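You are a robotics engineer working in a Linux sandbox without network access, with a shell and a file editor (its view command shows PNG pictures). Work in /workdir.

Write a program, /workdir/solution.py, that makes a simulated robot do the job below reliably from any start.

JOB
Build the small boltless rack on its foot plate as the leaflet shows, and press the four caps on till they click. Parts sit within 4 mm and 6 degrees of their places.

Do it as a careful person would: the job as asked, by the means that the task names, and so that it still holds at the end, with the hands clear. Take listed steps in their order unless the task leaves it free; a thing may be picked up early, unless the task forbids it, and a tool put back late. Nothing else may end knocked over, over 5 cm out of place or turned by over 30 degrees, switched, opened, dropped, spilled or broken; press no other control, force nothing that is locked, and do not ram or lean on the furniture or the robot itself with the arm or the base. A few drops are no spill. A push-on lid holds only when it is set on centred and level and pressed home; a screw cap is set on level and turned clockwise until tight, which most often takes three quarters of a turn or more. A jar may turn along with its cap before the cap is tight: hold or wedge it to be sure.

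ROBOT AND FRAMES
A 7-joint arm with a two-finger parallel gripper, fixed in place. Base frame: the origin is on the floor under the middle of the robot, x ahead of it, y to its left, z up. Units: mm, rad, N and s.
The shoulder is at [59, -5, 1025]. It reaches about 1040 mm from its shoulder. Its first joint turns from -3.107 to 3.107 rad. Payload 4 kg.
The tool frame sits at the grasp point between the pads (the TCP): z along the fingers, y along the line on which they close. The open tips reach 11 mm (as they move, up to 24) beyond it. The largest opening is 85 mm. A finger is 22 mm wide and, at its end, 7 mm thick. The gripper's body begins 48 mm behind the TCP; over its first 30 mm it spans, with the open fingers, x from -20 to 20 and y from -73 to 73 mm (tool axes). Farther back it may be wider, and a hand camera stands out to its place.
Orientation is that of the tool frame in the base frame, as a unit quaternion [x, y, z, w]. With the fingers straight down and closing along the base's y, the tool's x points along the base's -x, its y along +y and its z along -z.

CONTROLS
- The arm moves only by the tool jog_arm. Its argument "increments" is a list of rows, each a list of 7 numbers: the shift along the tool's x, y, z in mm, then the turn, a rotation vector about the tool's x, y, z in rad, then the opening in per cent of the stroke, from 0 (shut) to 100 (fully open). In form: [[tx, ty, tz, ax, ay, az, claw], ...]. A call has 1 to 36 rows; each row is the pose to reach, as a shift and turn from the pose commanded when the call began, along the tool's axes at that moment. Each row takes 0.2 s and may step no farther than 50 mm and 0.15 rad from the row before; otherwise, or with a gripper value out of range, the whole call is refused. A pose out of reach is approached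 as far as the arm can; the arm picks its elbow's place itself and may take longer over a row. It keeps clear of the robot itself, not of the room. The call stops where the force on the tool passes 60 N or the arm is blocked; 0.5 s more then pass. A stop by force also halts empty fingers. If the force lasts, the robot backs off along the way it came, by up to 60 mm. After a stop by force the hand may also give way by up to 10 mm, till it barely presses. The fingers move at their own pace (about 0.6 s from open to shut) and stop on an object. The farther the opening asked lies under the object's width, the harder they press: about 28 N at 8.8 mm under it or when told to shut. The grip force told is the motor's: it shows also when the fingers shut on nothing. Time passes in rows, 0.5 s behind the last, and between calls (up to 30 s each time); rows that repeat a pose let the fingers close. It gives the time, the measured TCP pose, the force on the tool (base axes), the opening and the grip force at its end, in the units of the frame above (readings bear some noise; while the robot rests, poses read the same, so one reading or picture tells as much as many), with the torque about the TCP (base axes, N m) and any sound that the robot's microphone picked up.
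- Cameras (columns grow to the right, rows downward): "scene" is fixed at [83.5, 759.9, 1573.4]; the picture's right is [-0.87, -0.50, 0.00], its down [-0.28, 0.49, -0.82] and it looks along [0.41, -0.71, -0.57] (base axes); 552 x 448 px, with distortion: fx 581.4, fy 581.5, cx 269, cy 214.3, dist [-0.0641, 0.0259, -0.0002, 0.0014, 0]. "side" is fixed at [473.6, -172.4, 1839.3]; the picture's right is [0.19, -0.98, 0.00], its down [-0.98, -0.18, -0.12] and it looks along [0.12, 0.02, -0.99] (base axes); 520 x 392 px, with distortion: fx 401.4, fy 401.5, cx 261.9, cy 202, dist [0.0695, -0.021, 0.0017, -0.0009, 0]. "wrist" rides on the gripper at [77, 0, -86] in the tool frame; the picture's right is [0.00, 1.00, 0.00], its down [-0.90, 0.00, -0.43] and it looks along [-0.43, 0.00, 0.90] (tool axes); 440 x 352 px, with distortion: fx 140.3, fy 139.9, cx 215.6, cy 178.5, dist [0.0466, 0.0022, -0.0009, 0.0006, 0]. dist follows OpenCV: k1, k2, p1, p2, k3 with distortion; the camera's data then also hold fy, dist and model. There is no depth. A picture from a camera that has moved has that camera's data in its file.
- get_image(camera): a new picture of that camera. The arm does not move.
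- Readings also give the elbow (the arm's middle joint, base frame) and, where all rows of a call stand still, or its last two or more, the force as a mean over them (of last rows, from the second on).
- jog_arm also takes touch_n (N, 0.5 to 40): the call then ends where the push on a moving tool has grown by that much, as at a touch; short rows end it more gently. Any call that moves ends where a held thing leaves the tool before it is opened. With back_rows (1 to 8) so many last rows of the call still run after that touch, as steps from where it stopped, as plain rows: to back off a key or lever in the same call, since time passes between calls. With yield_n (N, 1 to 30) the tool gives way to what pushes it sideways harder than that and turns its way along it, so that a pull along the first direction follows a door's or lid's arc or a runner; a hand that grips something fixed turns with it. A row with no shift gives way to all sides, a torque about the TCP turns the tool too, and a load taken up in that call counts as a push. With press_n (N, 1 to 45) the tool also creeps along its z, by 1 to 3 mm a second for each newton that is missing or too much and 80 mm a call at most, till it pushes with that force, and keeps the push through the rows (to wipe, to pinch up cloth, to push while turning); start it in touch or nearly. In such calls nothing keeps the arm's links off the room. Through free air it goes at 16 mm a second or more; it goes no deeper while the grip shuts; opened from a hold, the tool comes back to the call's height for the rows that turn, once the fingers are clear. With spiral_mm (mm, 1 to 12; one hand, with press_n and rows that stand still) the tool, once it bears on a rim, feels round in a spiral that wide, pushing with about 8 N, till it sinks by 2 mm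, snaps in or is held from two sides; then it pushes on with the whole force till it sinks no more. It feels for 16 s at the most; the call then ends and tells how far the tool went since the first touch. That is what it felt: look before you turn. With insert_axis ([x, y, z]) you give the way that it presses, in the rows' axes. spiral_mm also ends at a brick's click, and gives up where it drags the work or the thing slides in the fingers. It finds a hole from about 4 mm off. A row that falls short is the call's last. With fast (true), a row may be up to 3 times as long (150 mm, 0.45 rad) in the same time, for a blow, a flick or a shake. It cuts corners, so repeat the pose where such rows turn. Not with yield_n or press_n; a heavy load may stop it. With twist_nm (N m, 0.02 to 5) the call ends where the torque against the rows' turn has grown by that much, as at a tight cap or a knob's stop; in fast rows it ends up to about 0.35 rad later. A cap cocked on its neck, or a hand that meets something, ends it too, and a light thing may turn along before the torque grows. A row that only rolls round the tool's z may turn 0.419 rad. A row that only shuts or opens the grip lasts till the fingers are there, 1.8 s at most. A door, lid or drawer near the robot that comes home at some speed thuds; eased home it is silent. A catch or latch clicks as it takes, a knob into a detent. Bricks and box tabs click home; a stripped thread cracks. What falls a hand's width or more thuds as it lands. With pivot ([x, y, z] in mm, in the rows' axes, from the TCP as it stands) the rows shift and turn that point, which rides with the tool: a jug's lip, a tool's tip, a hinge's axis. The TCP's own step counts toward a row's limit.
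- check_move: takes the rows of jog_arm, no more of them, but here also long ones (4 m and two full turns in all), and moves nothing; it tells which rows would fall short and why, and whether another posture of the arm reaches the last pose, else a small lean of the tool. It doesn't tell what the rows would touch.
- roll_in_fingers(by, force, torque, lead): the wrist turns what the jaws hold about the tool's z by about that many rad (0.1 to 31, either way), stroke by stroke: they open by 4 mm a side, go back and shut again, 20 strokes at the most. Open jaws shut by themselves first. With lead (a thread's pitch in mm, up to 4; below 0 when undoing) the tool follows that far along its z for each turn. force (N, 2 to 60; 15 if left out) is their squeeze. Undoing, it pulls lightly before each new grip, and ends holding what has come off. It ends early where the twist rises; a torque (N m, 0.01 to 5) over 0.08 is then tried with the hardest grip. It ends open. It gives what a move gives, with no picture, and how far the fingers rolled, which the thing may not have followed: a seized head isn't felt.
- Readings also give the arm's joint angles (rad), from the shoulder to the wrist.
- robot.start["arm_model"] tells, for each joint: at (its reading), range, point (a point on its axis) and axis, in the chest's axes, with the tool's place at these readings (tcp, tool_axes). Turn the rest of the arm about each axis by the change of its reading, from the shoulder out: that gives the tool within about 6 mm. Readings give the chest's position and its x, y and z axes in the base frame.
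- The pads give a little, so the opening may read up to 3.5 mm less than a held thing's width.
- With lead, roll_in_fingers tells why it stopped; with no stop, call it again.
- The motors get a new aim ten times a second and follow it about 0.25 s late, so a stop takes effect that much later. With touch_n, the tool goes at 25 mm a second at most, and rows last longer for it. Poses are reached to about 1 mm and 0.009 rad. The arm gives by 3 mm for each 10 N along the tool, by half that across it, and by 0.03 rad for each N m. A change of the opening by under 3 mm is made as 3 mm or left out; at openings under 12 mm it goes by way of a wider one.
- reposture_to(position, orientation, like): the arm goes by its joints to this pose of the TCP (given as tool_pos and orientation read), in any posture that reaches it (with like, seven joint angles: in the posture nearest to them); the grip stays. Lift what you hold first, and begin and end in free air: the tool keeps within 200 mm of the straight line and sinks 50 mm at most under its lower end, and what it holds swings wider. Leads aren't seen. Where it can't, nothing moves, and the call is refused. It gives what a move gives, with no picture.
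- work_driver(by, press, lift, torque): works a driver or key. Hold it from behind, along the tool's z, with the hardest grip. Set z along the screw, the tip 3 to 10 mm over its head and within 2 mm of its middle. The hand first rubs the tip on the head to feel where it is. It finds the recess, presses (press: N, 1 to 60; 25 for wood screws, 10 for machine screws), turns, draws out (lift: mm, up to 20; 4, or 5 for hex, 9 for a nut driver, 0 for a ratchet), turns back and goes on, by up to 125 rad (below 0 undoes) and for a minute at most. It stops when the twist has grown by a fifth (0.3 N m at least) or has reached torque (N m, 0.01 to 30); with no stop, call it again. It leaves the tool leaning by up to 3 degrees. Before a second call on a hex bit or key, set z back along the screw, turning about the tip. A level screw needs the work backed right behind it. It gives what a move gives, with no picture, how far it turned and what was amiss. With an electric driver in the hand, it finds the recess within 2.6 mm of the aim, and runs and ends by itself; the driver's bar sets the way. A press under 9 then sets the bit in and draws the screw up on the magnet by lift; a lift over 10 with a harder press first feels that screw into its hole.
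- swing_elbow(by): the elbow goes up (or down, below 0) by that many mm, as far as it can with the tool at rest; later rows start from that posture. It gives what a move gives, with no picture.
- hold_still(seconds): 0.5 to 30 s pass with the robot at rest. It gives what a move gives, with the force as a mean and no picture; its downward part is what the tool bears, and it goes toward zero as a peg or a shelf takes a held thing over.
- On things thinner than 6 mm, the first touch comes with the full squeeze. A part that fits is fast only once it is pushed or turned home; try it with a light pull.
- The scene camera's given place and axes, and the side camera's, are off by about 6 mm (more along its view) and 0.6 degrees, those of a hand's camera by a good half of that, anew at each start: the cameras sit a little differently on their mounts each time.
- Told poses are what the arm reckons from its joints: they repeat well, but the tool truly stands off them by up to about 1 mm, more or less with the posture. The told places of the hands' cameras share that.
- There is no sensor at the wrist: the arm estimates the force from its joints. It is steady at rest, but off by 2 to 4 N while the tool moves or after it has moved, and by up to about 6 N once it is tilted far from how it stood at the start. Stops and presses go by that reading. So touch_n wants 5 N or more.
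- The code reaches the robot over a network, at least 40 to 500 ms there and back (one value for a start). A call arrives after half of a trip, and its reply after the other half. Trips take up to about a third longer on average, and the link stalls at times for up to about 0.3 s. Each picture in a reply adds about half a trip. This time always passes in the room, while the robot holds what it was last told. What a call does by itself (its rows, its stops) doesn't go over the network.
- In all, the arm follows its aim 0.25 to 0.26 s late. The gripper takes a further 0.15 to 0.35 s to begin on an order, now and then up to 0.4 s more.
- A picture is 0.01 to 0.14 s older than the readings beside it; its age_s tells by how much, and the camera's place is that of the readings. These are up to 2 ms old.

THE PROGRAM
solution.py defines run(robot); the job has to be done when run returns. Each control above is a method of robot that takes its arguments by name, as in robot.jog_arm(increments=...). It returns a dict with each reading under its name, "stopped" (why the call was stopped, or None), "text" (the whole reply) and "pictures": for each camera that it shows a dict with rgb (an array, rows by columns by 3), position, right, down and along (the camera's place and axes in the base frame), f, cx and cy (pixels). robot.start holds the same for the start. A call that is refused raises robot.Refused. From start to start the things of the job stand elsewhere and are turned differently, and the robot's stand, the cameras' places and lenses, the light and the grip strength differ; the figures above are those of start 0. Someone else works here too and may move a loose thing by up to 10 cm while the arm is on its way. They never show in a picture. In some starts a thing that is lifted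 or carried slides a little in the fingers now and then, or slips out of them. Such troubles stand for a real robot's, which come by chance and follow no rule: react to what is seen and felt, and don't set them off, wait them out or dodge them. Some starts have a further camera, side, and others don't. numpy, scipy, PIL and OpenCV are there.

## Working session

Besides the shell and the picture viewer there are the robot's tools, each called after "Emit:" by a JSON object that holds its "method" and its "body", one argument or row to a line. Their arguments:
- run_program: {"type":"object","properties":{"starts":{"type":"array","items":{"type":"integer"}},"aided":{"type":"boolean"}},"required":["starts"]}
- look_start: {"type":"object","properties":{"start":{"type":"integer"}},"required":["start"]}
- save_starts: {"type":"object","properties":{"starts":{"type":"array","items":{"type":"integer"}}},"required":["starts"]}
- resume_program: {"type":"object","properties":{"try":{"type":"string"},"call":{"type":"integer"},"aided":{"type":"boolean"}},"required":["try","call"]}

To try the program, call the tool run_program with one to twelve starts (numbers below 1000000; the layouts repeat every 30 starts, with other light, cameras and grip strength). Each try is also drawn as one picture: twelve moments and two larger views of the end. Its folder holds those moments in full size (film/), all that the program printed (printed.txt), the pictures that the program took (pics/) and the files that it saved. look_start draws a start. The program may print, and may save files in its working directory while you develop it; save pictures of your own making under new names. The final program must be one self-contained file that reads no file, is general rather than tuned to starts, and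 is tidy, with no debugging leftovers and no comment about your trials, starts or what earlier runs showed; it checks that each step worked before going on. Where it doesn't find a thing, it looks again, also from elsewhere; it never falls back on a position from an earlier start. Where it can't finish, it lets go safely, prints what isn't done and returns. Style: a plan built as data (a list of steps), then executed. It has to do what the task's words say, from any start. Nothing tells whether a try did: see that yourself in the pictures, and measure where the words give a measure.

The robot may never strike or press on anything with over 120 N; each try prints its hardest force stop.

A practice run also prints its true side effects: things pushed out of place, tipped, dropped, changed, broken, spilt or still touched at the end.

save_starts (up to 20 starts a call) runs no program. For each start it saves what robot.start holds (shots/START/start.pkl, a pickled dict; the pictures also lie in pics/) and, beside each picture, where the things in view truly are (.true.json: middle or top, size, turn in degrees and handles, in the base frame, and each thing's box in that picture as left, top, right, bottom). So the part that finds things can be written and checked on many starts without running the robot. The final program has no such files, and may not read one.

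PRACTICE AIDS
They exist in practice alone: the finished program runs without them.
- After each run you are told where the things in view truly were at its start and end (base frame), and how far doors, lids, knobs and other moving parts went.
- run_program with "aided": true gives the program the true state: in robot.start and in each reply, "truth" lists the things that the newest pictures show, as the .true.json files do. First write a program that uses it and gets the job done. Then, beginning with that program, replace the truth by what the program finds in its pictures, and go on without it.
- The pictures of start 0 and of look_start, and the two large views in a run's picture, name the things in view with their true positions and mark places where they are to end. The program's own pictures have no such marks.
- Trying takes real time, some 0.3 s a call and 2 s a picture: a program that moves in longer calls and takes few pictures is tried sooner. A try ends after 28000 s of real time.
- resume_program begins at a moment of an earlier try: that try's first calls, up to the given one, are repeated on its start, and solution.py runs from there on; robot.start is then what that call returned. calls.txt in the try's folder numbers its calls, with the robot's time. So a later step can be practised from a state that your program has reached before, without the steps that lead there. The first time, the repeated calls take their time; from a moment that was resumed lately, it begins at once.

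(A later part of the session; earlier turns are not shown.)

```bash
cd /workdir; ls runs; grep -h REAL runs/*/printed.txt; for f in runs/008*/printed.txt; do awk '{ if ($0 ~ /^go/) print }' $f | cut -c1-110 | head -30; done
```

```text
003_start11
004_start11
005_start11
006_start11
007_start11
008_start0
008_start12
008_start14
008_start17
008_start2
008_start22
008_start25
008_start26
008_start27
008_start28
008_start3
008_start5
REAL 1798129301.3414366 1798129351.3055708
REAL 1798129368.5965564 1798129414.6092534
REAL 1798129368.9117634 1798129421.1961088
REAL 1798129369.5884938 1798129420.3108172
REAL 1798129301.8663814 1798129351.7817473
REAL 1798129323.2122214 1798129380.2961323
REAL 1798129301.2170436 1798129354.664088
REAL 1798129369.5209844 1798129421.360721
REAL 1798129300.7729032 1798129352.7813458
REAL 1798129323.4116766 1798129377.2464223
REAL 1798129319.5421546 1798129375.099977
REAL 1798129326.2212114 1798129378.8146257
go [ 431.4 -254.1 1060. ] err [-0.3 -0.4 -0.4] [-0.0012  0.0016  0.0028] F [-0.8, -0.6, 0.8] w 85.3 0.1 t 2.5 
go [ 431.4 -254.1 1060. ] err [-0.4 -0.5  0. ] [-0.0006 -0.0019 -0.001 ] F [-0.2, -1.1, 0.6] w 85.3 0.1 t 5.1 
go [ 289.4  327.7 1010. ] err [-0.   0.6  0.2] [ 0.0007 -0.0009  0.0012] F [-1.8, -0.8, 0.6] w 85.3 0.2 t 9.4 
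go [ 395.5  217.9 1010. ] err [ 0.4  0.2 -0.4] [-0.0019 -0.0031 -0.0009] F [-2.2, -1.3, 0.4] w 85.3 0.0 t 12.2
go [ 452.7   76.3 1010. ] err [0.7 0.1 0.4] [-0.0022  0.0002  0.0021] F [-1.4, 0.0, 1.8] w 85.3 0.0 t 15.1 Non
go [ 452.7  -76.3 1010. ] err [-0.1 -0.4  0.4] [0.0036 0.0004 0.0003] F [-2.1, -1.0, 1.8] w 85.3 0.1 t 17.8 No
go [ 395.5 -217.9 1010. ] err [ 0.2 -0.5  0. ] [-0.0037 -0.0001  0.0014] F [0.0, 0.4, 0.4] w 85.3 0.0 t 20.6 N
go [ 289.4 -327.7 1010. ] err [0.1 0.2 0.1] [-0.0024  0.0016  0.0001] F [-2.4, 0.2, 1.7] w 85.3 0.1 t 23.3 Non
go [ 466.3 -520.1 1000. ] err [-0.2 -0.4 -0.1] [ 0.0006 -0.0015 -0.0016] F [0.5, 0.4, 0.5] w 85.3 0.1 t 26.2 N
go [ 625.7 -339.9 1000. ] err [-0.2  0.1  0.1] [0.0018 0.0041 0.0013] F [-1.9, -0.6, -0.2] w 85.3 0.0 t 29.9 N
go [ 710.  -114.6 1000. ] err [0.2 0.4 0.7] [ 0.0019 -0.0022  0.0001] F [-1.5, 0.1, 1.7] w 85.3 0.1 t 32.5 Non
go [ 707.9  125.9 1000. ] err [-0.1 -0.2 -0.2] [0.0009 0.0041 0.0042] F [-1.6, -1.2, -0.4] w 85.3 0.0 t 36.1 N
go [ 619.7  349.7 1000. ] err [-0.2 -0.  -0.6] [ 0.0028 -0.0002  0.0022] F [-1.7, 0.3, 0.7] w 85.3 0.1 t 38.6 
go [ 457.2  527.1 1000. ] err [-0.2 -0.1 -0.5] [-0.006   0.0016  0.0004] F [-1.4, -0.3, -1.0] w 85.3 0.0 t 42.
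go [ 593.6 -133.4 1000. ] err [ 0.3 -0.5 -0.5] [ 0.0017 -0.0022  0.0005] F [-0.1, 0.6, 0.5] w 85.3 0.0 t 46.4 
go [685.3 -77.2 964. ] err [ 0.3 -0.5 -0.3] [0.     0.     0.0013] F [-0.5, -0.7, -0.8] w 85.3 0.1 t 49.5 None
go [ 646.4 -146.6  937.6] err [-0.1 -0.1  0.6] [-0.0025 -0.0067  0.0004] F [-1.6, -0.5, 0.3] w 85.3 0.1 t 53.0
go [ 648.1 -226.2  964. ] err [-0.1 -0.4 -0.8] [ 0.0012 -0.0016 -0.0008] F [-0.5, 0.6, -0.8] w 85.3 0.0 t 56.4
go [ 496.9 -107.8 1060. ] err [-0.1 -0.1  0.4] [ 0.0013 -0.0015  0.005 ] F [-1.8, 1.7, -1.8] w 85.1 0.0 t 2.8 
go [ 496.9 -107.8 1060. ] err [ 0.2 -0.6  0.3] [ 0.002  -0.0002  0.0034] F [-0.2, 0.7, 0.1] w 85.1 0.0 t 5.5 N
go [ 289.4  327.7 1010. ] err [ 0.7 -0.7 -0.2] [-0.0003 -0.0012 -0.003 ] F [-2.0, -0.2, -2.7] w 85.1 0.1 t 9.6
go [ 395.5  217.9 1010. ] err [-0.5  0.1  0.4] [-0.0054 -0.0005 -0.0008] F [-0.6, -0.1, -1.9] w 85.1 0.1 t 13.
go [ 452.7   76.3 1010. ] err [-0.7 -0.3 -0.2] [ 0.003  -0.0007 -0.0031] F [0.8, 0.3, -1.9] w 85.1 0.1 t 15.9 
go [ 452.7  -76.3 1010. ] err [ 0.  -0.5  0.2] [ 0.0015 -0.0022  0.002 ] F [-0.3, 0.5, -0.9] w 85.1 0.1 t 18.6
go [ 395.5 -217.9 1010. ] err [-0.4 -0.5  0.5] [-0.0037 -0.0001  0.0014] F [1.0, 1.2, -0.6] w 85.1 0.0 t 21.5 
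go [ 289.4 -327.7 1010. ] err [-0.4 -0.2  0.3] [0.0013 0.0005 0.001 ] F [-0.4, -0.9, -0.6] w 85.1 0.0 t 24.2 N
go [ 466.3 -520.1 1000. ] err [-0.3 -0.2 -0.1] [ 0.0005  0.0039 -0.0039] F [-0.6, -0.2, -1.2] w 85.1 0.0 t 27.
go [ 625.7 -339.9 1000. ] err [-0.7 -0.4 -0.1] [ 0.0003  0.002  -0.001 ] F [-0.6, 0.0, -0.4] w 85.1 0.0 t 30.7
go [ 710.  -114.6 1000. ] err [-0.8 -0.4 -0.1] [-0.0038 -0.0042  0.0008] F [-0.2, -0.5, -1.2] w 85.1 0.1 t 33.
go [ 707.9  125.9 1000. ] err [-0.2  0.1  0.6] [-0.0037 -0.0047  0.0027] F [-0.2, 0.0, -1.3] w 85.1 0.0 t 37.0
go [ 619.7  349.7 1000. ] err [-0.7  0.2  0.1] [-0.0035 -0.0057  0.0014] F [-0.8, 0.8, -1.0] w 85.1 0.1 t 39.5
go [ 457.2  527.1 1000. ] err [-0.1  0.1 -0.9] [-0.0031 -0.0039 -0.0004] F [-1.9, 0.5, -0.4] w 85.1 0.1 t 43.2
go [ 551.  -247.8 1000. ] err [-0.1  0.9 -0.1] [ 0.0029  0.0034 -0.0008] F [0.3, 0.3, -1.2] w 85.1 0.1 t 48.6 
go [ 517.7 -145.   964. ] err [-0.3 -0.5  0. ] [-0.0022 -0.0039 -0.0021] F [0.0, 1.3, -0.6] w 85.1 0.0 t 52.5 
go [ 464.5 -204.1  937.6] err [ 0.1 -0.1  0.2] [ 0.0017 -0.0008  0.0034] F [0.0, 0.2, -1.7] w 85.1 0.1 t 56.0 
go [ 448.5 -282.1  964. ] err [-0.4 -0.5 -0.3] [-0.0027  0.0008  0.0002] F [-1.0, 0.8, -2.4] w 85.1 0.0 t 59.5
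go [ 509.4   23.6 1060. ] err [0.3 0.5 0. ] [-0.0042 -0.0015 -0.0007] F [-1.7, -1.7, -3.3] w 85.3 0.2 t 3.2 No
go [ 509.4   23.6 1060. ] err [-0.1  0.  -0.2] [ 0.004   0.0001 -0.0044] F [-3.1, -0.7, -2.4] w 85.3 0.0 t 6.5
go [ 289.4  327.7 1010. ] err [-0.3  1.3  0. ] [-0.0008 -0.0013 -0.0011] F [-1.8, 0.5, -0.6] w 85.3 0.1 t 9.7 
go [ 395.5  217.9 1010. ] err [0.4 0.5 0.1] [-0.0002 -0.0022 -0.0005] F [-0.7, -0.3, -1.5] w 85.3 0.1 t 13.2 N
go [ 452.7   76.3 1010. ] err [0.  0.5 0.5] [ 0.0026 -0.0007 -0.0011] F [-1.5, -0.9, -1.2] w 85.3 0.0 t 16.9 N
go [ 452.7  -76.3 1010. ] err [-0.1 -0.4 -0.1] [ 0.0026 -0.0041 -0.002 ] F [-1.4, 0.4, -1.1] w 85.3 0.1 t 20.4
go [ 395.5 -217.9 1010. ] err [-0.3  0.4  0. ] [-0.0024  0.0014 -0.0005] F [-3.8, 1.4, -1.6] w 85.3 0.0 t 24.1
go [ 289.4 -327.7 1010. ] err [-0.3 -0.   0.5] [ 0.001  -0.0039 -0.0031] F [-2.5, -0.9, -1.5] w 85.3 0.1 t 27.
go [ 466.3 -520.1 1000. ] err [-0.2 -0.  -0.4] [ 0.0019  0.0029 -0.0009] F [-3.9, -0.2, -2.9] w 85.3 0.1 t 32.
go [ 625.7 -339.9 1000. ] err [-0.   0.   0.1] [0.0041 0.0004 0.0016] F [-2.3, 0.3, -2.1] w 85.3 0.2 t 36.5 No
go [ 710.  -114.6 1000. ] err [-0.2 -0.9 -0.3] [-0.0033 -0.     -0.0033] F [-4.4, 0.7, -3.0] w 85.3 0.1 t 40.5
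go [ 707.9  125.9 1000. ] err [ 0.   0.4 -0.6] [-0.0016  0.001   0.0009] F [-0.9, -1.0, -2.5] w 85.3 0.0 t 45.
go [ 619.7  349.7 1000. ] err [ 0.1  0.2 -0.5] [-0.0011 -0.0038 -0.0003] F [-1.5, -1.2, -1.6] w 85.3 0.1 t 49.
go [ 457.2  527.1 1000. ] err [ 0.5  0.  -0.6] [-0.0018  0.0003  0.0002] F [-1.5, -0.5, -1.9] w 85.3 0.0 t 53.
go [ 598.7 -110.8 1000. ] err [ 0.3 -0.2 -0.2] [ 0.0084  0.0032 -0.0015] F [0.3, -0.1, -2.1] w 85.3 0.2 t 58.6
go [639.1 -40.7 964. ] err [-0.   0.5 -0.3] [ 0.0028 -0.0002  0.0004] F [-2.1, -1.0, -3.0] w 85.3 0.1 t 62.1 N
go [ 603.2 -111.7  937.6] err [-0.1 -0.3 -0.4] [ 0.0023 -0.0019 -0.0012] F [-3.1, 0.1, -2.3] w 85.3 0.1 t 66.5
go [ 608.2 -191.1  964. ] err [-0.3 -0.1 -0.4] [ 0.0012 -0.0016 -0.003 ] F [-2.1, 0.1, -1.1] w 85.3 0.1 t 70.7
go [ 355.6 -339.3 1060. ] err [-0.2 -0.3 -0.5] [0.0023 0.0038 0.0005] F [-0.4, 0.3, 1.9] w 85.2 0.0 t 2.5 None
go [ 355.6 -339.3 1060. ] err [ 0.1 -0.  -0.3] [-0.001   0.0026  0.0027] F [0.3, 1.4, 1.6] w 85.2 0.1 t 5.3 No
go [ 289.4  327.7 1010. ] err [-1.   0.3  0.3] [ 0.0035 -0.0021 -0.0004] F [0.2, -0.6, 0.4] w 85.2 0.0 t 11.8 
go [ 395.5  217.9 1010. ] err [-0.9 -0.6  0.2] [ 0.0044 -0.0024  0.001 ] F [0.0, 0.1, 1.0] w 85.2 0.0 t 15.3 N
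go [ 452.7   76.3 1010. ] err [-0.7 -0.1 -0.1] [-0.0009 -0.0023  0.0043] F [0.1, -1.0, 0.9] w 85.2 0.2 t 18.8 
go [ 452.7  -76.3 1010. ] err [-0.1 -0.6 -0.1] [ 0.0024 -0.0021 -0.0019] F [-1.8, -0.6, 1.3] w 85.2 0.1 t 22.1
go [ 395.5 -217.9 1010. ] err [ 0.1 -0.  -0.5] [-0.0004 -0.0013  0.0048] F [0.7, 1.2, 0.5] w 85.2 0.0 t 25.6 N
go [ 289.4 -327.7 1010. ] err [-0.1 -0.7 -0.1] [-0.0006  0.0011  0.0006] F [-0.1, 1.6, 0.7] w 85.2 0.1 t 28.9 
go [ 466.3 -520.1 1000. ] err [ 0.1 -0.4 -0.5] [0.0062 0.0016 0.0008] F [0.0, 1.2, 0.6] w 85.2 0.1 t 33.3 None
go [ 625.7 -339.9 1000. ] err [-0.1 -0.3  0.3] [ 0.0008 -0.0042 -0.0009] F [0.1, 0.3, 0.7] w 85.2 0.0 t 37.6 N
go [ 710.  -114.6 1000. ] err [ 0.2  0.3 -0.2] [0.0022 0.0046 0.0039] F [-0.1, -0.1, 1.5] w 85.2 0.1 t 40.9 No
go [ 707.9  125.9 1000. ] err [-0.4 -0.   0.4] [-0.0032  0.0003 -0.0012] F [-1.0, -1.1, 0.0] w 85.2 0.0 t 45.1
go [ 619.7  349.7 1000. ] err [-0.7  0.3  0.1] [-0.0021 -0.0058  0.0056] F [1.3, -0.5, 0.8] w 85.2 0.1 t 48.4 
go [ 457.2  527.1 1000. ] err [-1.2 -0.1 -0.5] [ 0.0013 -0.003   0.004 ] F [-0.2, 0.8, 0.6] w 85.2 0.0 t 52.7 
go [ 595.1 -127.2 1000. ] err [-0.4 -0.6 -1.1] [ 0.006  -0.0007 -0.0032] F [0.3, 0.5, 1.7] w 85.2 0.0 t 57.3 N
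go [640.5 -59.  964. ] err [-0.2 -0.2 -0.1] [ 0.0013 -0.0015 -0.0016] F [-0.6, 0.6, 1.0] w 85.2 0.1 t 60.8 Non
go [ 602.4 -128.9  937.6] err [-0.4 -0.4  0.2] [-0.0021 -0.0024  0.0053] F [0.6, 0.7, 1.2] w 85.2 0.1 t 64.9 N
go [ 604.9 -208.5  964. ] err [-0.3 -0.1 -0.3] [ 0.0024 -0.0032 -0.0024] F [0.6, 0.7, 1.6] w 85.2 0.1 t 69.1 N
go [ 476.3  170.7 1060. ] err [-0.2  0.1 -0.1] [ 0.001   0.0044 -0.001 ] F [3.3, -2.1, 1.0] w 85.1 0.1 t 2.6 N
go [ 476.3  170.7 1060. ] err [-0.   0.2 -0.5] [0.0039 0.0008 0.0013] F [2.8, -1.9, -0.6] w 85.1 0.1 t 5.2 Non
go [ 289.4  327.7 1010. ] err [-0.8 -0.1 -0.7] [-0.0008  0.0027  0.0033] F [1.8, -2.4, 1.1] w 85.1 0.1 t 7.5 N
go [ 395.5  217.9 1010. ] err [ 0.2 -0.6 -0.3] [-0.0009  0.0014  0.0047] F [1.4, -1.9, 1.9] w 85.1 0.0 t 10.3 
go [ 452.7   76.3 1010. ] err [ 0.1 -0.6 -0.2] [-0.002   0.0022  0.002 ] F [3.8, -1.3, 1.7] w 85.1 0.0 t 13.2 
go [ 452.7  -76.3 1010. ] err [ 0.7 -0.7  1. ] [-0.0032  0.0012  0.0031] F [-0.7, -0.9, 1.7] w 85.1 0.1 t 15.9
go [ 395.5 -217.9 1010. ] err [ 0.3 -0.6  0.7] [-0.0011 -0.0037  0.0024] F [2.1, -2.7, 1.0] w 85.1 0.1 t 18.9 
go [ 289.4 -327.7 1010. ] err [-0.1 -1.   0.5] [ 0.0023  0.0023 -0.001 ] F [2.4, -2.4, 3.0] w 85.1 0.0 t 21.6 
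go [ 466.3 -520.1 1000. ] err [ 0.9 -0.7  0. ] [0.0005 0.0047 0.0017] F [2.5, -1.2, 0.4] w 85.1 0.0 t 24.5 Non
go [ 625.7 -339.9 1000. ] err [0.4 0.  0.2] [-0.0024 -0.0005  0.0048] F [0.6, -3.1, -0.7] w 85.1 0.2 t 28.2 No
go [ 710.  -114.6 1000. ] err [ 0.4 -0.1 -0.9] [-0.004   0.0053  0.0032] F [1.2, -4.0, 0.1] w 85.1 0.0 t 30.9 
go [ 707.9  125.9 1000. ] err [ 0.3 -0.2 -0.7] [-0.003   0.0007 -0.0038] F [0.5, -1.3, 1.2] w 85.1 0.2 t 34.7 
go [ 619.7  349.7 1000. ] err [-0.2  0.7 -0.7] [-0.0049  0.0024  0.001 ] F [1.9, -2.2, 1.8] w 85.1 0.0 t 37.2 
go [ 457.2  527.1 1000. ] err [-0.4  0.  -1. ] [-0.0004  0.0017  0.0004] F [2.8, -2.7, 2.2] w 85.1 0.1 t 40.9 
go [ 590.1 -146.7 1000. ] err [ 0.5 -0.7  0.2] [-0.0012  0.0062 -0.0047] F [2.2, -1.2, 1.7] w 85.1 0.0 t 45.2 
go [570.2 -61.5 964. ] err [ 0.1 -0.7 -0.2] [-0.0003 -0.0028  0.0023] F [2.0, -4.1, 2.0] w 85.1 0.0 t 48.4 Non
go [ 529.6 -130.   937.6] err [-0.  -0.2 -0.5] [ 0.0021 -0.002   0.0015] F [0.1, -2.3, -0.4] w 85.1 0.0 t 52.0
go [ 529.3 -209.6  964. ] err [ 0.3 -0.4 -0.1] [-0.0016 -0.0012 -0.0002] F [1.5, -2.4, 0.4] w 85.1 0.1 t 55.5 
go [ 506.3  -57.9 1060. ] err [ 0.2 -0.1 -0.5] [-0.0014  0.0015  0.0033] F [1.0, -0.5, 0.8] w 85.1 0.0 t 2.9 N
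go [ 506.3  -57.9 1060. ] err [-0.1  0.1  0.5] [-0.0017  0.0041  0.0009] F [-0.1, 0.9, -0.3] w 85.1 0.1 t 5.9 
go [ 289.4  327.7 1010. ] err [-0.6  0.6  0.1] [-0.0009  0.0007 -0.0029] F [-0.1, 0.2, 0.4] w 85.1 0.0 t 9.4 N
go [ 395.5  217.9 1010. ] err [0.3 0.3 0.7] [ 0.0033 -0.0026 -0.0037] F [0.1, 1.9, -0.6] w 85.1 0.0 t 12.8 Non
go [ 452.7   76.3 1010. ] err [ 0.3  0.1 -0.2] [-0.0013  0.0041  0.    ] F [-0.1, 0.4, 0.4] w 85.1 0.0 t 16.2 
go [ 452.7  -76.3 1010. ] err [-0.2  0.2  0. ] [0.0011 0.0021 0.0019] F [-0.7, 2.1, 0.4] w 85.1 0.0 t 19.2 Non
go [ 395.5 -217.9 1010. ] err [ 0.2 -0.5  0.1] [ 0.0022 -0.0005  0.005 ] F [-0.4, 0.1, 1.6] w 85.1 0.1 t 22.8 
go [ 289.4 -327.7 1010. ] err [ 0.1 -0.8 -0.3] [ 0.0005 -0.0038 -0.0012] F [-1.1, 0.1, 0.4] w 85.1 0.1 t 25.2 
go [ 466.3 -520.1 1000. ] err [ 0.3 -0.4 -0.2] [0.0062 0.0016 0.0008] F [-0.6, 0.8, 0.1] w 85.1 0.0 t 29.4 Non
go [ 625.7 -339.9 1000. ] err [ 0.6  0.8 -0.5] [-0.0038  0.0037 -0.0015] F [0.8, 0.3, -0.4] w 85.1 0.0 t 33.7 
go [ 710.  -114.6 1000. ] err [ 0.   0.7 -0.7] [-0.0012  0.0059  0.0007] F [0.0, -0.9, 0.6] w 85.1 0.1 t 37.0 
go [ 707.9  125.9 1000. ] err [-0.8 -0.1 -0.5] [-0.0032  0.0003 -0.0012] F [0.5, 0.7, -0.8] w 85.1 0.0 t 41.3 
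go [ 619.7  349.7 1000. ] err [ 28.  -71.7   0. ] [ 0.0026 -0.0024  0.3241] F [-0.8, 0.9, 0.2] w 85.1 0.0 t 44
go [ 457.2  527.1 1000. ] err [   6.4 -147.2    1.1] [ 0.0049 -0.0022  0.1129] F [0.1, 1.6, 0.4] w 85.1 0.0 t 
go [ 597.1 -118.3 1000. ] err [  79.9 -126.4   -2.9] [ 0.006  -0.0006  0.1169] F [1.1, 1.5, 0.1] w 85.1 0.2 t 
go [696.2 -61.5 964. ] err [  16.8 -153.8   18. ] [-6.000e-04 -8.800e-03  9.893e-01] F [-0.6, 1.1, -0.2] w 85.
go [ 659.3 -132.   937.6] err [  92.6 -153.6   17.6] [ 0.     -0.0147  0.9896] F [0.0, 1.7, -0.4] w 85.1 0.0 t
go [ 663.2 -211.5  964. ] err [ 90.  -74.2  -8.4] [ 0.4244 -0.2652 -0.4415] F [0.5, 0.3, 0.2] w 85.1 0.0 t 61.
go [ 465.1 -196.  1060. ] err [-0.1 -0.2  0.1] [ 0.0012 -0.0016  0.0055] F [1.1, -0.1, -2.6] w 85.2 0.1 t 2.7 
go [ 465.1 -196.  1060. ] err [-0.3 -0.8  0.1] [-0.0004 -0.0019  0.0028] F [-0.4, 1.3, -0.5] w 85.2 0.0 t 5.4 
go [ 289.4  327.7 1010. ] err [-0.6  0.1  0.2] [0.002  0.0015 0.0017] F [0.7, 0.2, -0.6] w 85.2 0.0 t 9.3 None
go [ 395.5  217.9 1010. ] err [-0.2 -1.  -0.2] [ 0.0025 -0.003  -0.0003] F [-1.0, 0.8, -0.7] w 85.2 0.1 t 12.5
go [ 452.7   76.3 1010. ] err [0.  0.1 0.3] [ 0.0004 -0.0024 -0.0015] F [-1.4, 0.7, -0.1] w 85.2 0.0 t 16.0 No
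go [ 452.7  -76.3 1010. ] err [-0.5 -0.8 -0.3] [ 0.0024  0.0022 -0.004 ] F [-0.1, 2.0, -1.1] w 85.2 0.1 t 19.2
go [ 395.5 -217.9 1010. ] err [ 0.1 -0.3 -0.2] [-0.0013 -0.0031  0.005 ] F [0.3, 1.8, -0.5] w 85.2 0.0 t 22.5 
go [ 289.4 -327.7 1010. ] err [-0.4 -0.3 -0.1] [-0.0032 -0.0027 -0.002 ] F [0.8, -0.7, -0.1] w 85.2 0.1 t 25.7
go [ 466.3 -520.1 1000. ] err [-0.  -0.7 -0.7] [ 0.0031 -0.0046 -0.0026] F [0.8, 0.3, -1.5] w 85.2 0.0 t 29.6 
go [ 625.7 -339.9 1000. ] err [ 0.3 -0.1 -0.6] [-0.0002  0.      0.0029] F [-1.1, 0.6, 1.2] w 85.2 0.1 t 33.8 
go [ 710.  -114.6 1000. ] err [0.2 0.4 0.5] [-0.001  -0.003   0.0018] F [-1.0, 0.0, -0.8] w 85.2 0.0 t 36.7 No
go [ 707.9  125.9 1000. ] err [ 0.  -0.3  0. ] [-0.0035 -0.0043  0.0001] F [-1.1, -0.3, -1.2] w 85.2 0.0 t 40.
go [ 619.7  349.7 1000. ] err [-0.3 -0.4  0.2] [ 0.0008 -0.      0.0019] F [1.3, 1.1, -1.1] w 85.2 0.0 t 44.0 
go [ 457.2  527.1 1000. ] err [ 0.1 -0.1 -0.2] [-0.0019  0.0035 -0.0022] F [0.8, 1.7, 0.2] w 85.2 0.1 t 48.2 N
go [ 576.  -190.3 1000. ] err [-0.3 -0.7 -0.8] [-0.0016  0.0023  0.0036] F [-0.9, 0.5, -0.1] w 85.2 0.1 t 53.3
go [ 618.5 -124.1  964. ] err [-0.1 -0.4 -0.4] [ 0.0012 -0.0016 -0.0041] F [-0.7, -1.1, -0.4] w 85.2 0.0 t 56.
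go [ 572.3 -188.9  937.6] err [ 0.1 -0.2  0.5] [-0.001  -0.0045  0.0048] F [0.5, -0.2, 0.1] w 85.2 0.0 t 60.6 
go [ 565.3 -268.2  964. ] err [-0.2 -0.  -0.7] [0.0006 0.0028 0.001 ] F [0.4, 0.8, 0.3] w 85.2 0.0 t 64.6 None
go [ 470.8 -183.6 1060. ] err [ 0.2 -0.2  0.2] [0.0016 0.0013 0.0047] F [0.2, 1.3, -0.1] w 85.3 0.0 t 2.7 None
go [ 470.8 -183.6 1060. ] err [0.2 0.2 0.2] [ 0.0039 -0.0008  0.0011] F [0.5, -0.4, -0.4] w 85.3 0.0 t 5.6 Non
go [ 289.4  327.7 1010. ] err [-0.3  0.3  0.1] [ 0.0028 -0.0028  0.0039] F [-0.4, 1.2, -0.7] w 85.3 0.1 t 9.8 
go [ 395.5  217.9 1010. ] err [ 0.5 -0.2  0.1] [-0.0002 -0.0022 -0.0005] F [0.1, 1.8, -0.3] w 85.3 0.0 t 13.4 
go [ 452.7   76.3 1010. ] err [0.7 0.6 0.2] [ 0.0011  0.0038 -0.0015] F [-2.5, 0.5, -1.0] w 85.3 0.0 t 17.2 No
go [ 452.7  -76.3 1010. ] err [ 0.3 -0.4  0.1] [ 0.0024 -0.0061 -0.0001] F [-0.1, 2.0, -2.1] w 85.3 0.1 t 20.8
go [ 395.5 -217.9 1010. ] err [ 0.7  0.1 -0.2] [ 0.0007  0.002  -0.0021] F [-1.9, 0.1, -0.6] w 85.3 0.1 t 24.6
go [ 289.4 -327.7 1010. ] err [-0.4 -0.2 -0.4] [-0.     -0.0056 -0.0011] F [-1.8, 0.3, -0.6] w 85.3 0.1 t 28.1
go [ 466.3 -520.1 1000. ] err [ 0.2  0.6 -0.6] [-0.0037  0.0025 -0.0036] F [-1.4, 0.4, 0.0] w 85.3 0.1 t 32.9 
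go [ 625.7 -339.9 1000. ] err [-0.5 -0.5 -0.4] [-0.0015 -0.0044  0.0008] F [-1.6, 0.5, -1.0] w 85.3 0.1 t 37.5
go [ 710.  -114.6 1000. ] err [ 0.   0.3 -0.2] [-0.0035  0.0004 -0.0007] F [-1.1, -0.6, -1.3] w 85.3 0.0 t 41.
go [ 707.9  125.9 1000. ] err [ 0.2 -0.3  0.6] [-0.001  -0.0056  0.0029] F [-0.1, 0.8, -1.1] w 85.3 0.0 t 45.6
go [ 619.7  349.7 1000. ] err [-0.7  0.5 -0.3] [ 0.003  -0.0022  0.0002] F [-0.2, -0.2, -0.5] w 85.3 0.1 t 48.
go [ 457.2  527.1 1000. ] err [0.1 0.1 0.1] [-0.0017 -0.0053 -0.0007] F [2.9, -0.2, 0.2] w 85.3 0.2 t 53.5 Non
go [ 577.  -187.6 1000. ] err [ 0.7  0.3 -0.2] [0.0003 0.002  0.0004] F [-0.2, -0.8, 0.0] w 85.3 0.0 t 59.7 No
go [ 588.1 -109.9  964. ] err [ 0.2 -0.7  0.5] [0.     0.     0.0007] F [0.1, 0.4, 0.1] w 85.3 0.1 t 64.0 None
go [ 542.2 -175.   937.6] err [0.2 0.1 0.2] [-0.0005  0.0013  0.0013] F [-1.9, 0.9, -0.5] w 85.3 0.0 t 68.4 No
go [ 535.7 -254.3  964. ] err [ 0.2 -0.5  0. ] [0.0061 0.0016 0.0031] F [0.2, -0.1, 0.3] w 85.3 0.1 t 72.7 Non
go [ 441.9  238.  1060. ] err [-0.3  0.3  0. ] [-0.0008 -0.0044 -0.0023] F [-1.0, -0.3, -0.9] w 85.2 0.1 t 2.7
go [ 441.9  238.  1060. ] err [0.1 0.5 0.2] [ 0.0011 -0.0038 -0.0063] F [-1.0, -0.5, -0.2] w 85.2 0.0 t 5.5 No
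go [ 289.4  327.7 1010. ] err [-0.6 -0.1 -0.2] [ 0.0016 -0.0027 -0.0008] F [-0.1, -1.2, -0.3] w 85.2 0.0 t 7.9
go [ 395.5  217.9 1010. ] err [-0.5  0.5 -0.1] [ 0.0065 -0.0003 -0.0038] F [-1.3, -0.1, -0.4] w 85.2 0.0 t 11.
go [ 452.7   76.3 1010. ] err [ 0.3  0.3 -0.1] [ 0.0052 -0.0005  0.0058] F [0.0, 1.4, 0.2] w 85.2 0.0 t 14.9 N
go [ 452.7  -76.3 1010. ] err [0.2 0.  0. ] [ 0.0013 -0.0003  0.002 ] F [-1.3, 0.0, -0.4] w 85.2 0.1 t 18.0 No
go [ 395.5 -217.9 1010. ] err [ 0.1 -0.1 -0.4] [ 0.0024  0.0011 -0.0017] F [-0.1, 1.1, -0.3] w 85.2 0.0 t 21.5
go [ 289.4 -327.7 1010. ] err [-0.1  0.3 -0.3] [ 0.0034 -0.0025 -0.0028] F [-0.5, -0.6, 0.0] w 85.2 0.0 t 24.1
go [ 466.3 -520.1 1000. ] err [ 1.1  0.4 -0.7] [ 0.0005  0.0039 -0.0039] F [-0.2, 0.1, -0.2] w 85.2 0.2 t 28.4
go [ 625.7 -339.9 1000. ] err [ 0.6  0.4 -0.5] [0.0016 0.0061 0.0013] F [-1.0, 0.0, -1.0] w 85.2 0.0 t 32.8 No
go [ 710.  -114.6 1000. ] err [ 0.   0.7 -0.3] [0.0014 0.0028 0.004 ] F [-0.1, -0.5, -0.7] w 85.2 0.0 t 36.0 N
go [ 707.9  125.9 1000. ] err [0.2 0.5 0.2] [-0.0024 -0.0012 -0.0021] F [-0.5, -0.4, -0.7] w 85.2 0.1 t 40.4 N
go [ 619.7  349.7 1000. ] err [ 28.4 -71.6   0.2] [ 0.0044 -0.0009  0.3266] F [1.2, 0.9, -0.2] w 85.2 0.1 t 43
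go [ 457.2  527.1 1000. ] err [   5.3 -147.4    0.2] [ 0.0021 -0.0027  0.1158] F [-0.8, -1.2, -1.0] w 85.2 0.1
go [ 593.  -135.6 1000. ] err [  78.5 -127.9   -2.1] [ 0.006  -0.0007  0.1111] F [0.2, 0.1, -0.3] w 85.2 0.1 t
go [693.9 -82.  964. ] err [   7.8 -159.7   21.6] [-8.0000e-04 -8.9000e-03  1.1101e+00] F [-0.1, 0.1, -1.5] w 
go [ 654.7 -151.3  937.6] err [  86.9 -148.9   24. ] [0.0179 0.0427 0.9609] F [0.0, -1.1, 0.3] w 85.2 0.0 t 58
go [ 656.  -230.9  964. ] err [ 85.1 -68.8  -2.4] [ 0.4062 -0.2381 -0.5273] F [-1.3, -2.2, 0.6] w 85.2 0.1 t 5
go [ 483.8  151.2 1060. ] err [-0.   0.2 -0.9] [ 0.0011  0.0043 -0.0008] F [-1.7, -0.6, -0.3] w 85.3 0.0 t 2.6
go [ 483.8  151.2 1060. ] err [-0.1 -0.1 -0.3] [ 0.0023 -0.0016 -0.0009] F [-1.6, -0.9, 1.2] w 85.3 0.0 t 5.1 
go [ 289.4  327.7 1010. ] err [-0.3  0.4 -0.1] [-0.0003 -0.0012 -0.003 ] F [-1.1, -1.2, -0.3] w 85.3 0.1 t 7.4
go [ 395.5  217.9 1010. ] err [ 0.4 -0.3 -0.3] [ 0.0008  0.0011 -0.0025] F [-2.7, -1.7, 1.1] w 85.3 0.0 t 10.1
go [ 452.7   76.3 1010. ] err [ 0.  -0.2  0. ] [-0.      0.002   0.0025] F [-1.6, -1.7, -1.0] w 85.3 0.0 t 13.
go [ 452.7  -76.3 1010. ] err [ 0.4  0.1 -0.2] [-0.0024 -0.0026  0.0011] F [-0.9, -1.5, -1.0] w 85.3 0.1 t 15.
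go [ 395.5 -217.9 1010. ] err [-0.2 -0.   0. ] [-0.0033 -0.0003 -0.0003] F [1.3, -0.1, -0.7] w 85.3 0.0 t 18.6
go [ 289.4 -327.7 1010. ] err [-0.   0.3  0.4] [-0.003  -0.0002  0.0002] F [0.0, -1.5, -1.4] w 85.3 0.0 t 21.3
go [ 466.3 -520.1 1000. ] err [-0.  -0.4 -1.3] [ 0.0019  0.0029 -0.0009] F [0.0, 1.5, 0.7] w 85.3 0.1 t 24.2 N
go [ 625.7 -339.9 1000. ] err [ 0.4 -0.1 -0.1] [-0.0043  0.0017  0.0024] F [-2.5, -0.6, -0.8] w 85.3 0.0 t 27.
go [ 710.  -114.6 1000. ] err [-0.1  0.3 -1.1] [ 0.0019 -0.0022  0.0001] F [-0.7, -0.3, -1.2] w 85.3 0.0 t 30.
go [ 707.9  125.9 1000. ] err [ 0.2 -0.   0. ] [ 0.0038 -0.0011  0.002 ] F [-1.1, -1.1, 0.0] w 85.3 0.1 t 34.3
go [ 619.7  349.7 1000. ] err [-0.4  0.1 -0.4] [ 0.001  -0.002  -0.0001] F [0.5, -2.0, 0.7] w 85.3 0.1 t 37.0 
go [ 457.2  527.1 1000. ] err [-0.2  0.4 -0.2] [-0.0019  0.0035 -0.0022] F [-0.5, -0.1, -0.5] w 85.3 0.0 t 40.
go [ 577.9  185.2 1000. ] err [-0.2 -0.2 -0.8] [ 0.0056  0.003  -0.0039] F [-1.6, -0.3, 0.1] w 85.3 0.0 t 43.6
go [496.  237.5 964. ] err [-0.   0.2 -0.5] [ 0.0017 -0.0011  0.0016] F [0.1, -0.2, 1.0] w 85.3 0.1 t 46.9 Non
go [502.2 158.1 937.6] err [0.2 0.1 0.4] [-0.001   0.0015  0.0007] F [-1.4, -2.6, 1.4] w 85.3 0.1 t 50.4 None 
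go [547.7  92.8 964. ] err [ 0.7  0.3 -0.8] [ 0.0008  0.0044 -0.0004] F [-0.4, 0.1, 0.8] w 85.3 0.2 t 53.9 Non
go [ 492.9 -122.9 1060. ] err [-0.3 -0.  -0.1] [0.0043 0.0011 0.001 ] F [-1.0, 1.4, 0.0] w 85.2 0.0 t 2.8 None
go [ 492.9 -122.9 1060. ] err [ 0.3 -0.   0.4] [-0.002   0.0003 -0.0004] F [-0.9, 1.1, -1.8] w 85.2 0.1 t 5.6 
go [ 289.4  327.7 1010. ] err [-0.4  0.9  0.2] [-0.0032  0.     -0.0014] F [-2.4, 0.8, 0.6] w 85.2 0.0 t 9.2 N
go [ 395.5  217.9 1010. ] err [-0.2 -0.1  0.5] [-0.0009  0.0002 -0.0029] F [-2.5, 0.9, -1.1] w 85.2 0.0 t 12.1
go [ 452.7   76.3 1010. ] err [0.4 0.5 0.6] [ 0.0002 -0.0044 -0.0015] F [-3.0, 2.4, -0.4] w 85.2 0.1 t 15.1 No
go [ 452.7  -76.3 1010. ] err [ 0.  -0.3  0.2] [0.0034 0.0023 0.0004] F [-2.4, 0.1, -0.3] w 85.2 0.0 t 17.9 No
go [ 395.5 -217.9 1010. ] err [-0.3 -0.5 -0.1] [ 0.0004 -0.004   0.0054] F [0.8, 2.5, 1.2] w 85.2 0.1 t 20.9 N
go [ 289.4 -327.7 1010. ] err [-0.   0.1  0.4] [-0.0032 -0.0027 -0.002 ] F [-1.2, 3.8, -0.3] w 85.2 0.1 t 23.8
go [ 466.3 -520.1 1000. ] err [ 0.2 -0.  -0.6] [ 0.0018  0.0001 -0.0004] F [1.5, 3.1, -0.7] w 85.2 0.0 t 27.0 
go [ 625.7 -339.9 1000. ] err [-0.  -0.2  0.2] [-0.002   0.0019  0.0007] F [-1.9, 0.5, -1.2] w 85.2 0.0 t 30.8
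go [ 710.  -114.6 1000. ] err [-0.4  0.4  0.8] [-0.     -0.0016 -0.001 ] F [-3.2, 2.5, -1.6] w 85.2 0.1 t 33.6
go [ 707.9  125.9 1000. ] err [ 0.6 -0.1  0.6] [ 0.0021 -0.0016 -0.0009] F [-2.2, -0.5, -0.4] w 85.2 0.1 t 37.
go [ 619.7  349.7 1000. ] err [-0.1  0.4  0.1] [ 0.0011 -0.     -0.0001] F [-0.3, 2.1, -1.0] w 85.2 0.1 t 40.1
go [ 457.2  527.1 1000. ] err [-0.2 -0.2  0.9] [ 0.0013 -0.005  -0.002 ] F [0.7, -1.1, 0.0] w 85.2 0.1 t 44.0 
go [ 595.2 -126.8 1000. ] err [0.  0.5 0.2] [-0.0037  0.0025  0.    ] F [-0.5, -0.1, -0.6] w 85.2 0.1 t 49.0 N
go [587.4 -46.  964. ] err [0.2 0.7 0.7] [-0.0002 -0.0028 -0.0011] F [-1.3, 1.2, -0.7] w 85.2 0.1 t 52.9 None 
go [ 549.4 -115.9  937.6] err [-0.4  0.7  1.2] [-0.0025  0.002   0.0003] F [-2.8, 2.7, 0.4] w 85.2 0.2 t 56.6 
go [ 552.  -195.5  964. ] err [-0.4 -0.1  0.5] [-0.0028  0.0004  0.0024] F [-0.2, 2.5, -1.1] w 85.2 0.0 t 60.2
go [ 467.1  191.8 1060. ] err [ 0.   0.2 -0.5] [0.     0.     0.0008] F [-0.3, -0.4, 0.3] w 85.2 0.0 t 2.6 Non
go [ 467.1  191.8 1060. ] err [ 0.4 -0.3 -0.2] [-0.0024  0.0015 -0.0028] F [-0.9, 1.2, -0.1] w 85.2 0.0 t 5.2 
go [ 289.4  327.7 1010. ] err [-0.6  0.2 -0.5] [-0.0017  0.0004  0.0009] F [0.2, -0.8, 0.3] w 85.2 0.1 t 7.2 N
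go [ 395.5  217.9 1010. ] err [ 0.5 -0.2 -0.1] [ 0.0021 -0.0054 -0.0026] F [-0.5, -0.1, 0.5] w 85.2 0.1 t 10.0
go [ 452.7   76.3 1010. ] err [ 0.6 -0.5  0. ] [-0.0011 -0.0023 -0.0039] F [-0.4, 0.7, 0.6] w 85.2 0.1 t 12.9 
go [ 452.7  -76.3 1010. ] err [0.4 0.  0.4] [-0.0004 -0.0024  0.0015] F [-0.5, -0.4, 0.8] w 85.2 0.0 t 15.6 No
go [ 395.5 -217.9 1010. ] err [ 0.6 -0.  -0.5] [ 0.0002 -0.0022  0.0005] F [-1.1, 1.3, 1.1] w 85.2 0.1 t 18.5 
go [ 289.4 -327.7 1010. ] err [-0.  -0.2 -0.7] [ 0.0045 -0.0024  0.002 ] F [-1.4, 0.6, 1.3] w 85.2 0.0 t 20.9 
go [ 466.3 -520.1 1000. ] err [ 0.3 -0.3 -0.6] [ 0.006   0.0014 -0.0007] F [-0.7, 1.1, 1.5] w 85.2 0.0 t 24.1 
go [ 625.7 -339.9 1000. ] err [ 0.4  0.  -1. ] [-0.0021 -0.0004  0.0028] F [-1.7, 0.1, 1.2] w 85.2 0.0 t 27.9 
go [ 710.  -114.6 1000. ] err [ 0.   0.3 -0.1] [ 0.0018  0.0023 -0.0004] F [-0.1, 1.1, 0.3] w 85.2 0.1 t 30.5 
go [ 707.9  125.9 1000. ] err [-0.2  0.6 -0.4] [-0.0007 -0.0004 -0.0019] F [-0.5, -0.4, -0.1] w 85.2 0.0 t 34.
go [ 619.7  349.7 1000. ] err [ 28.8 -72.3  -0.4] [ 0.0029 -0.0025  0.3221] F [-1.3, -0.7, 1.1] w 85.2 0.0 t 3
go [ 457.2  527.1 1000. ] err [   6.8 -147.1    0.7] [ 0.008  -0.0052  0.114 ] F [-1.4, -0.4, -0.4] w 85.2 0.1
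go [ 594.  -131.6 1000. ] err [  81.2 -127.9   -2.8] [ 0.006  -0.0007  0.1174] F [0.2, 0.1, -0.1] w 85.2 0.1 t
go [483.1 -25.1 964. ] err [  69.9 -140.3   -2. ] [ 0.0039 -0.0046  0.1127] F [-0.9, 1.2, 0.2] w 85.2 0.1 t 47
go [444.4 -94.7 937.6] err [  78.3 -144.7   -2.9] [ 0.0033 -0.0025  0.1144] F [-1.0, 0.2, 0.1] w 85.2 0.1 t 51
go [ 446.3 -174.3  964. ] err [  87.2 -143.9   -3.6] [ 0.0063 -0.0053  0.1154] F [-0.9, -0.2, 0.1] w 85.2 0.0 
```

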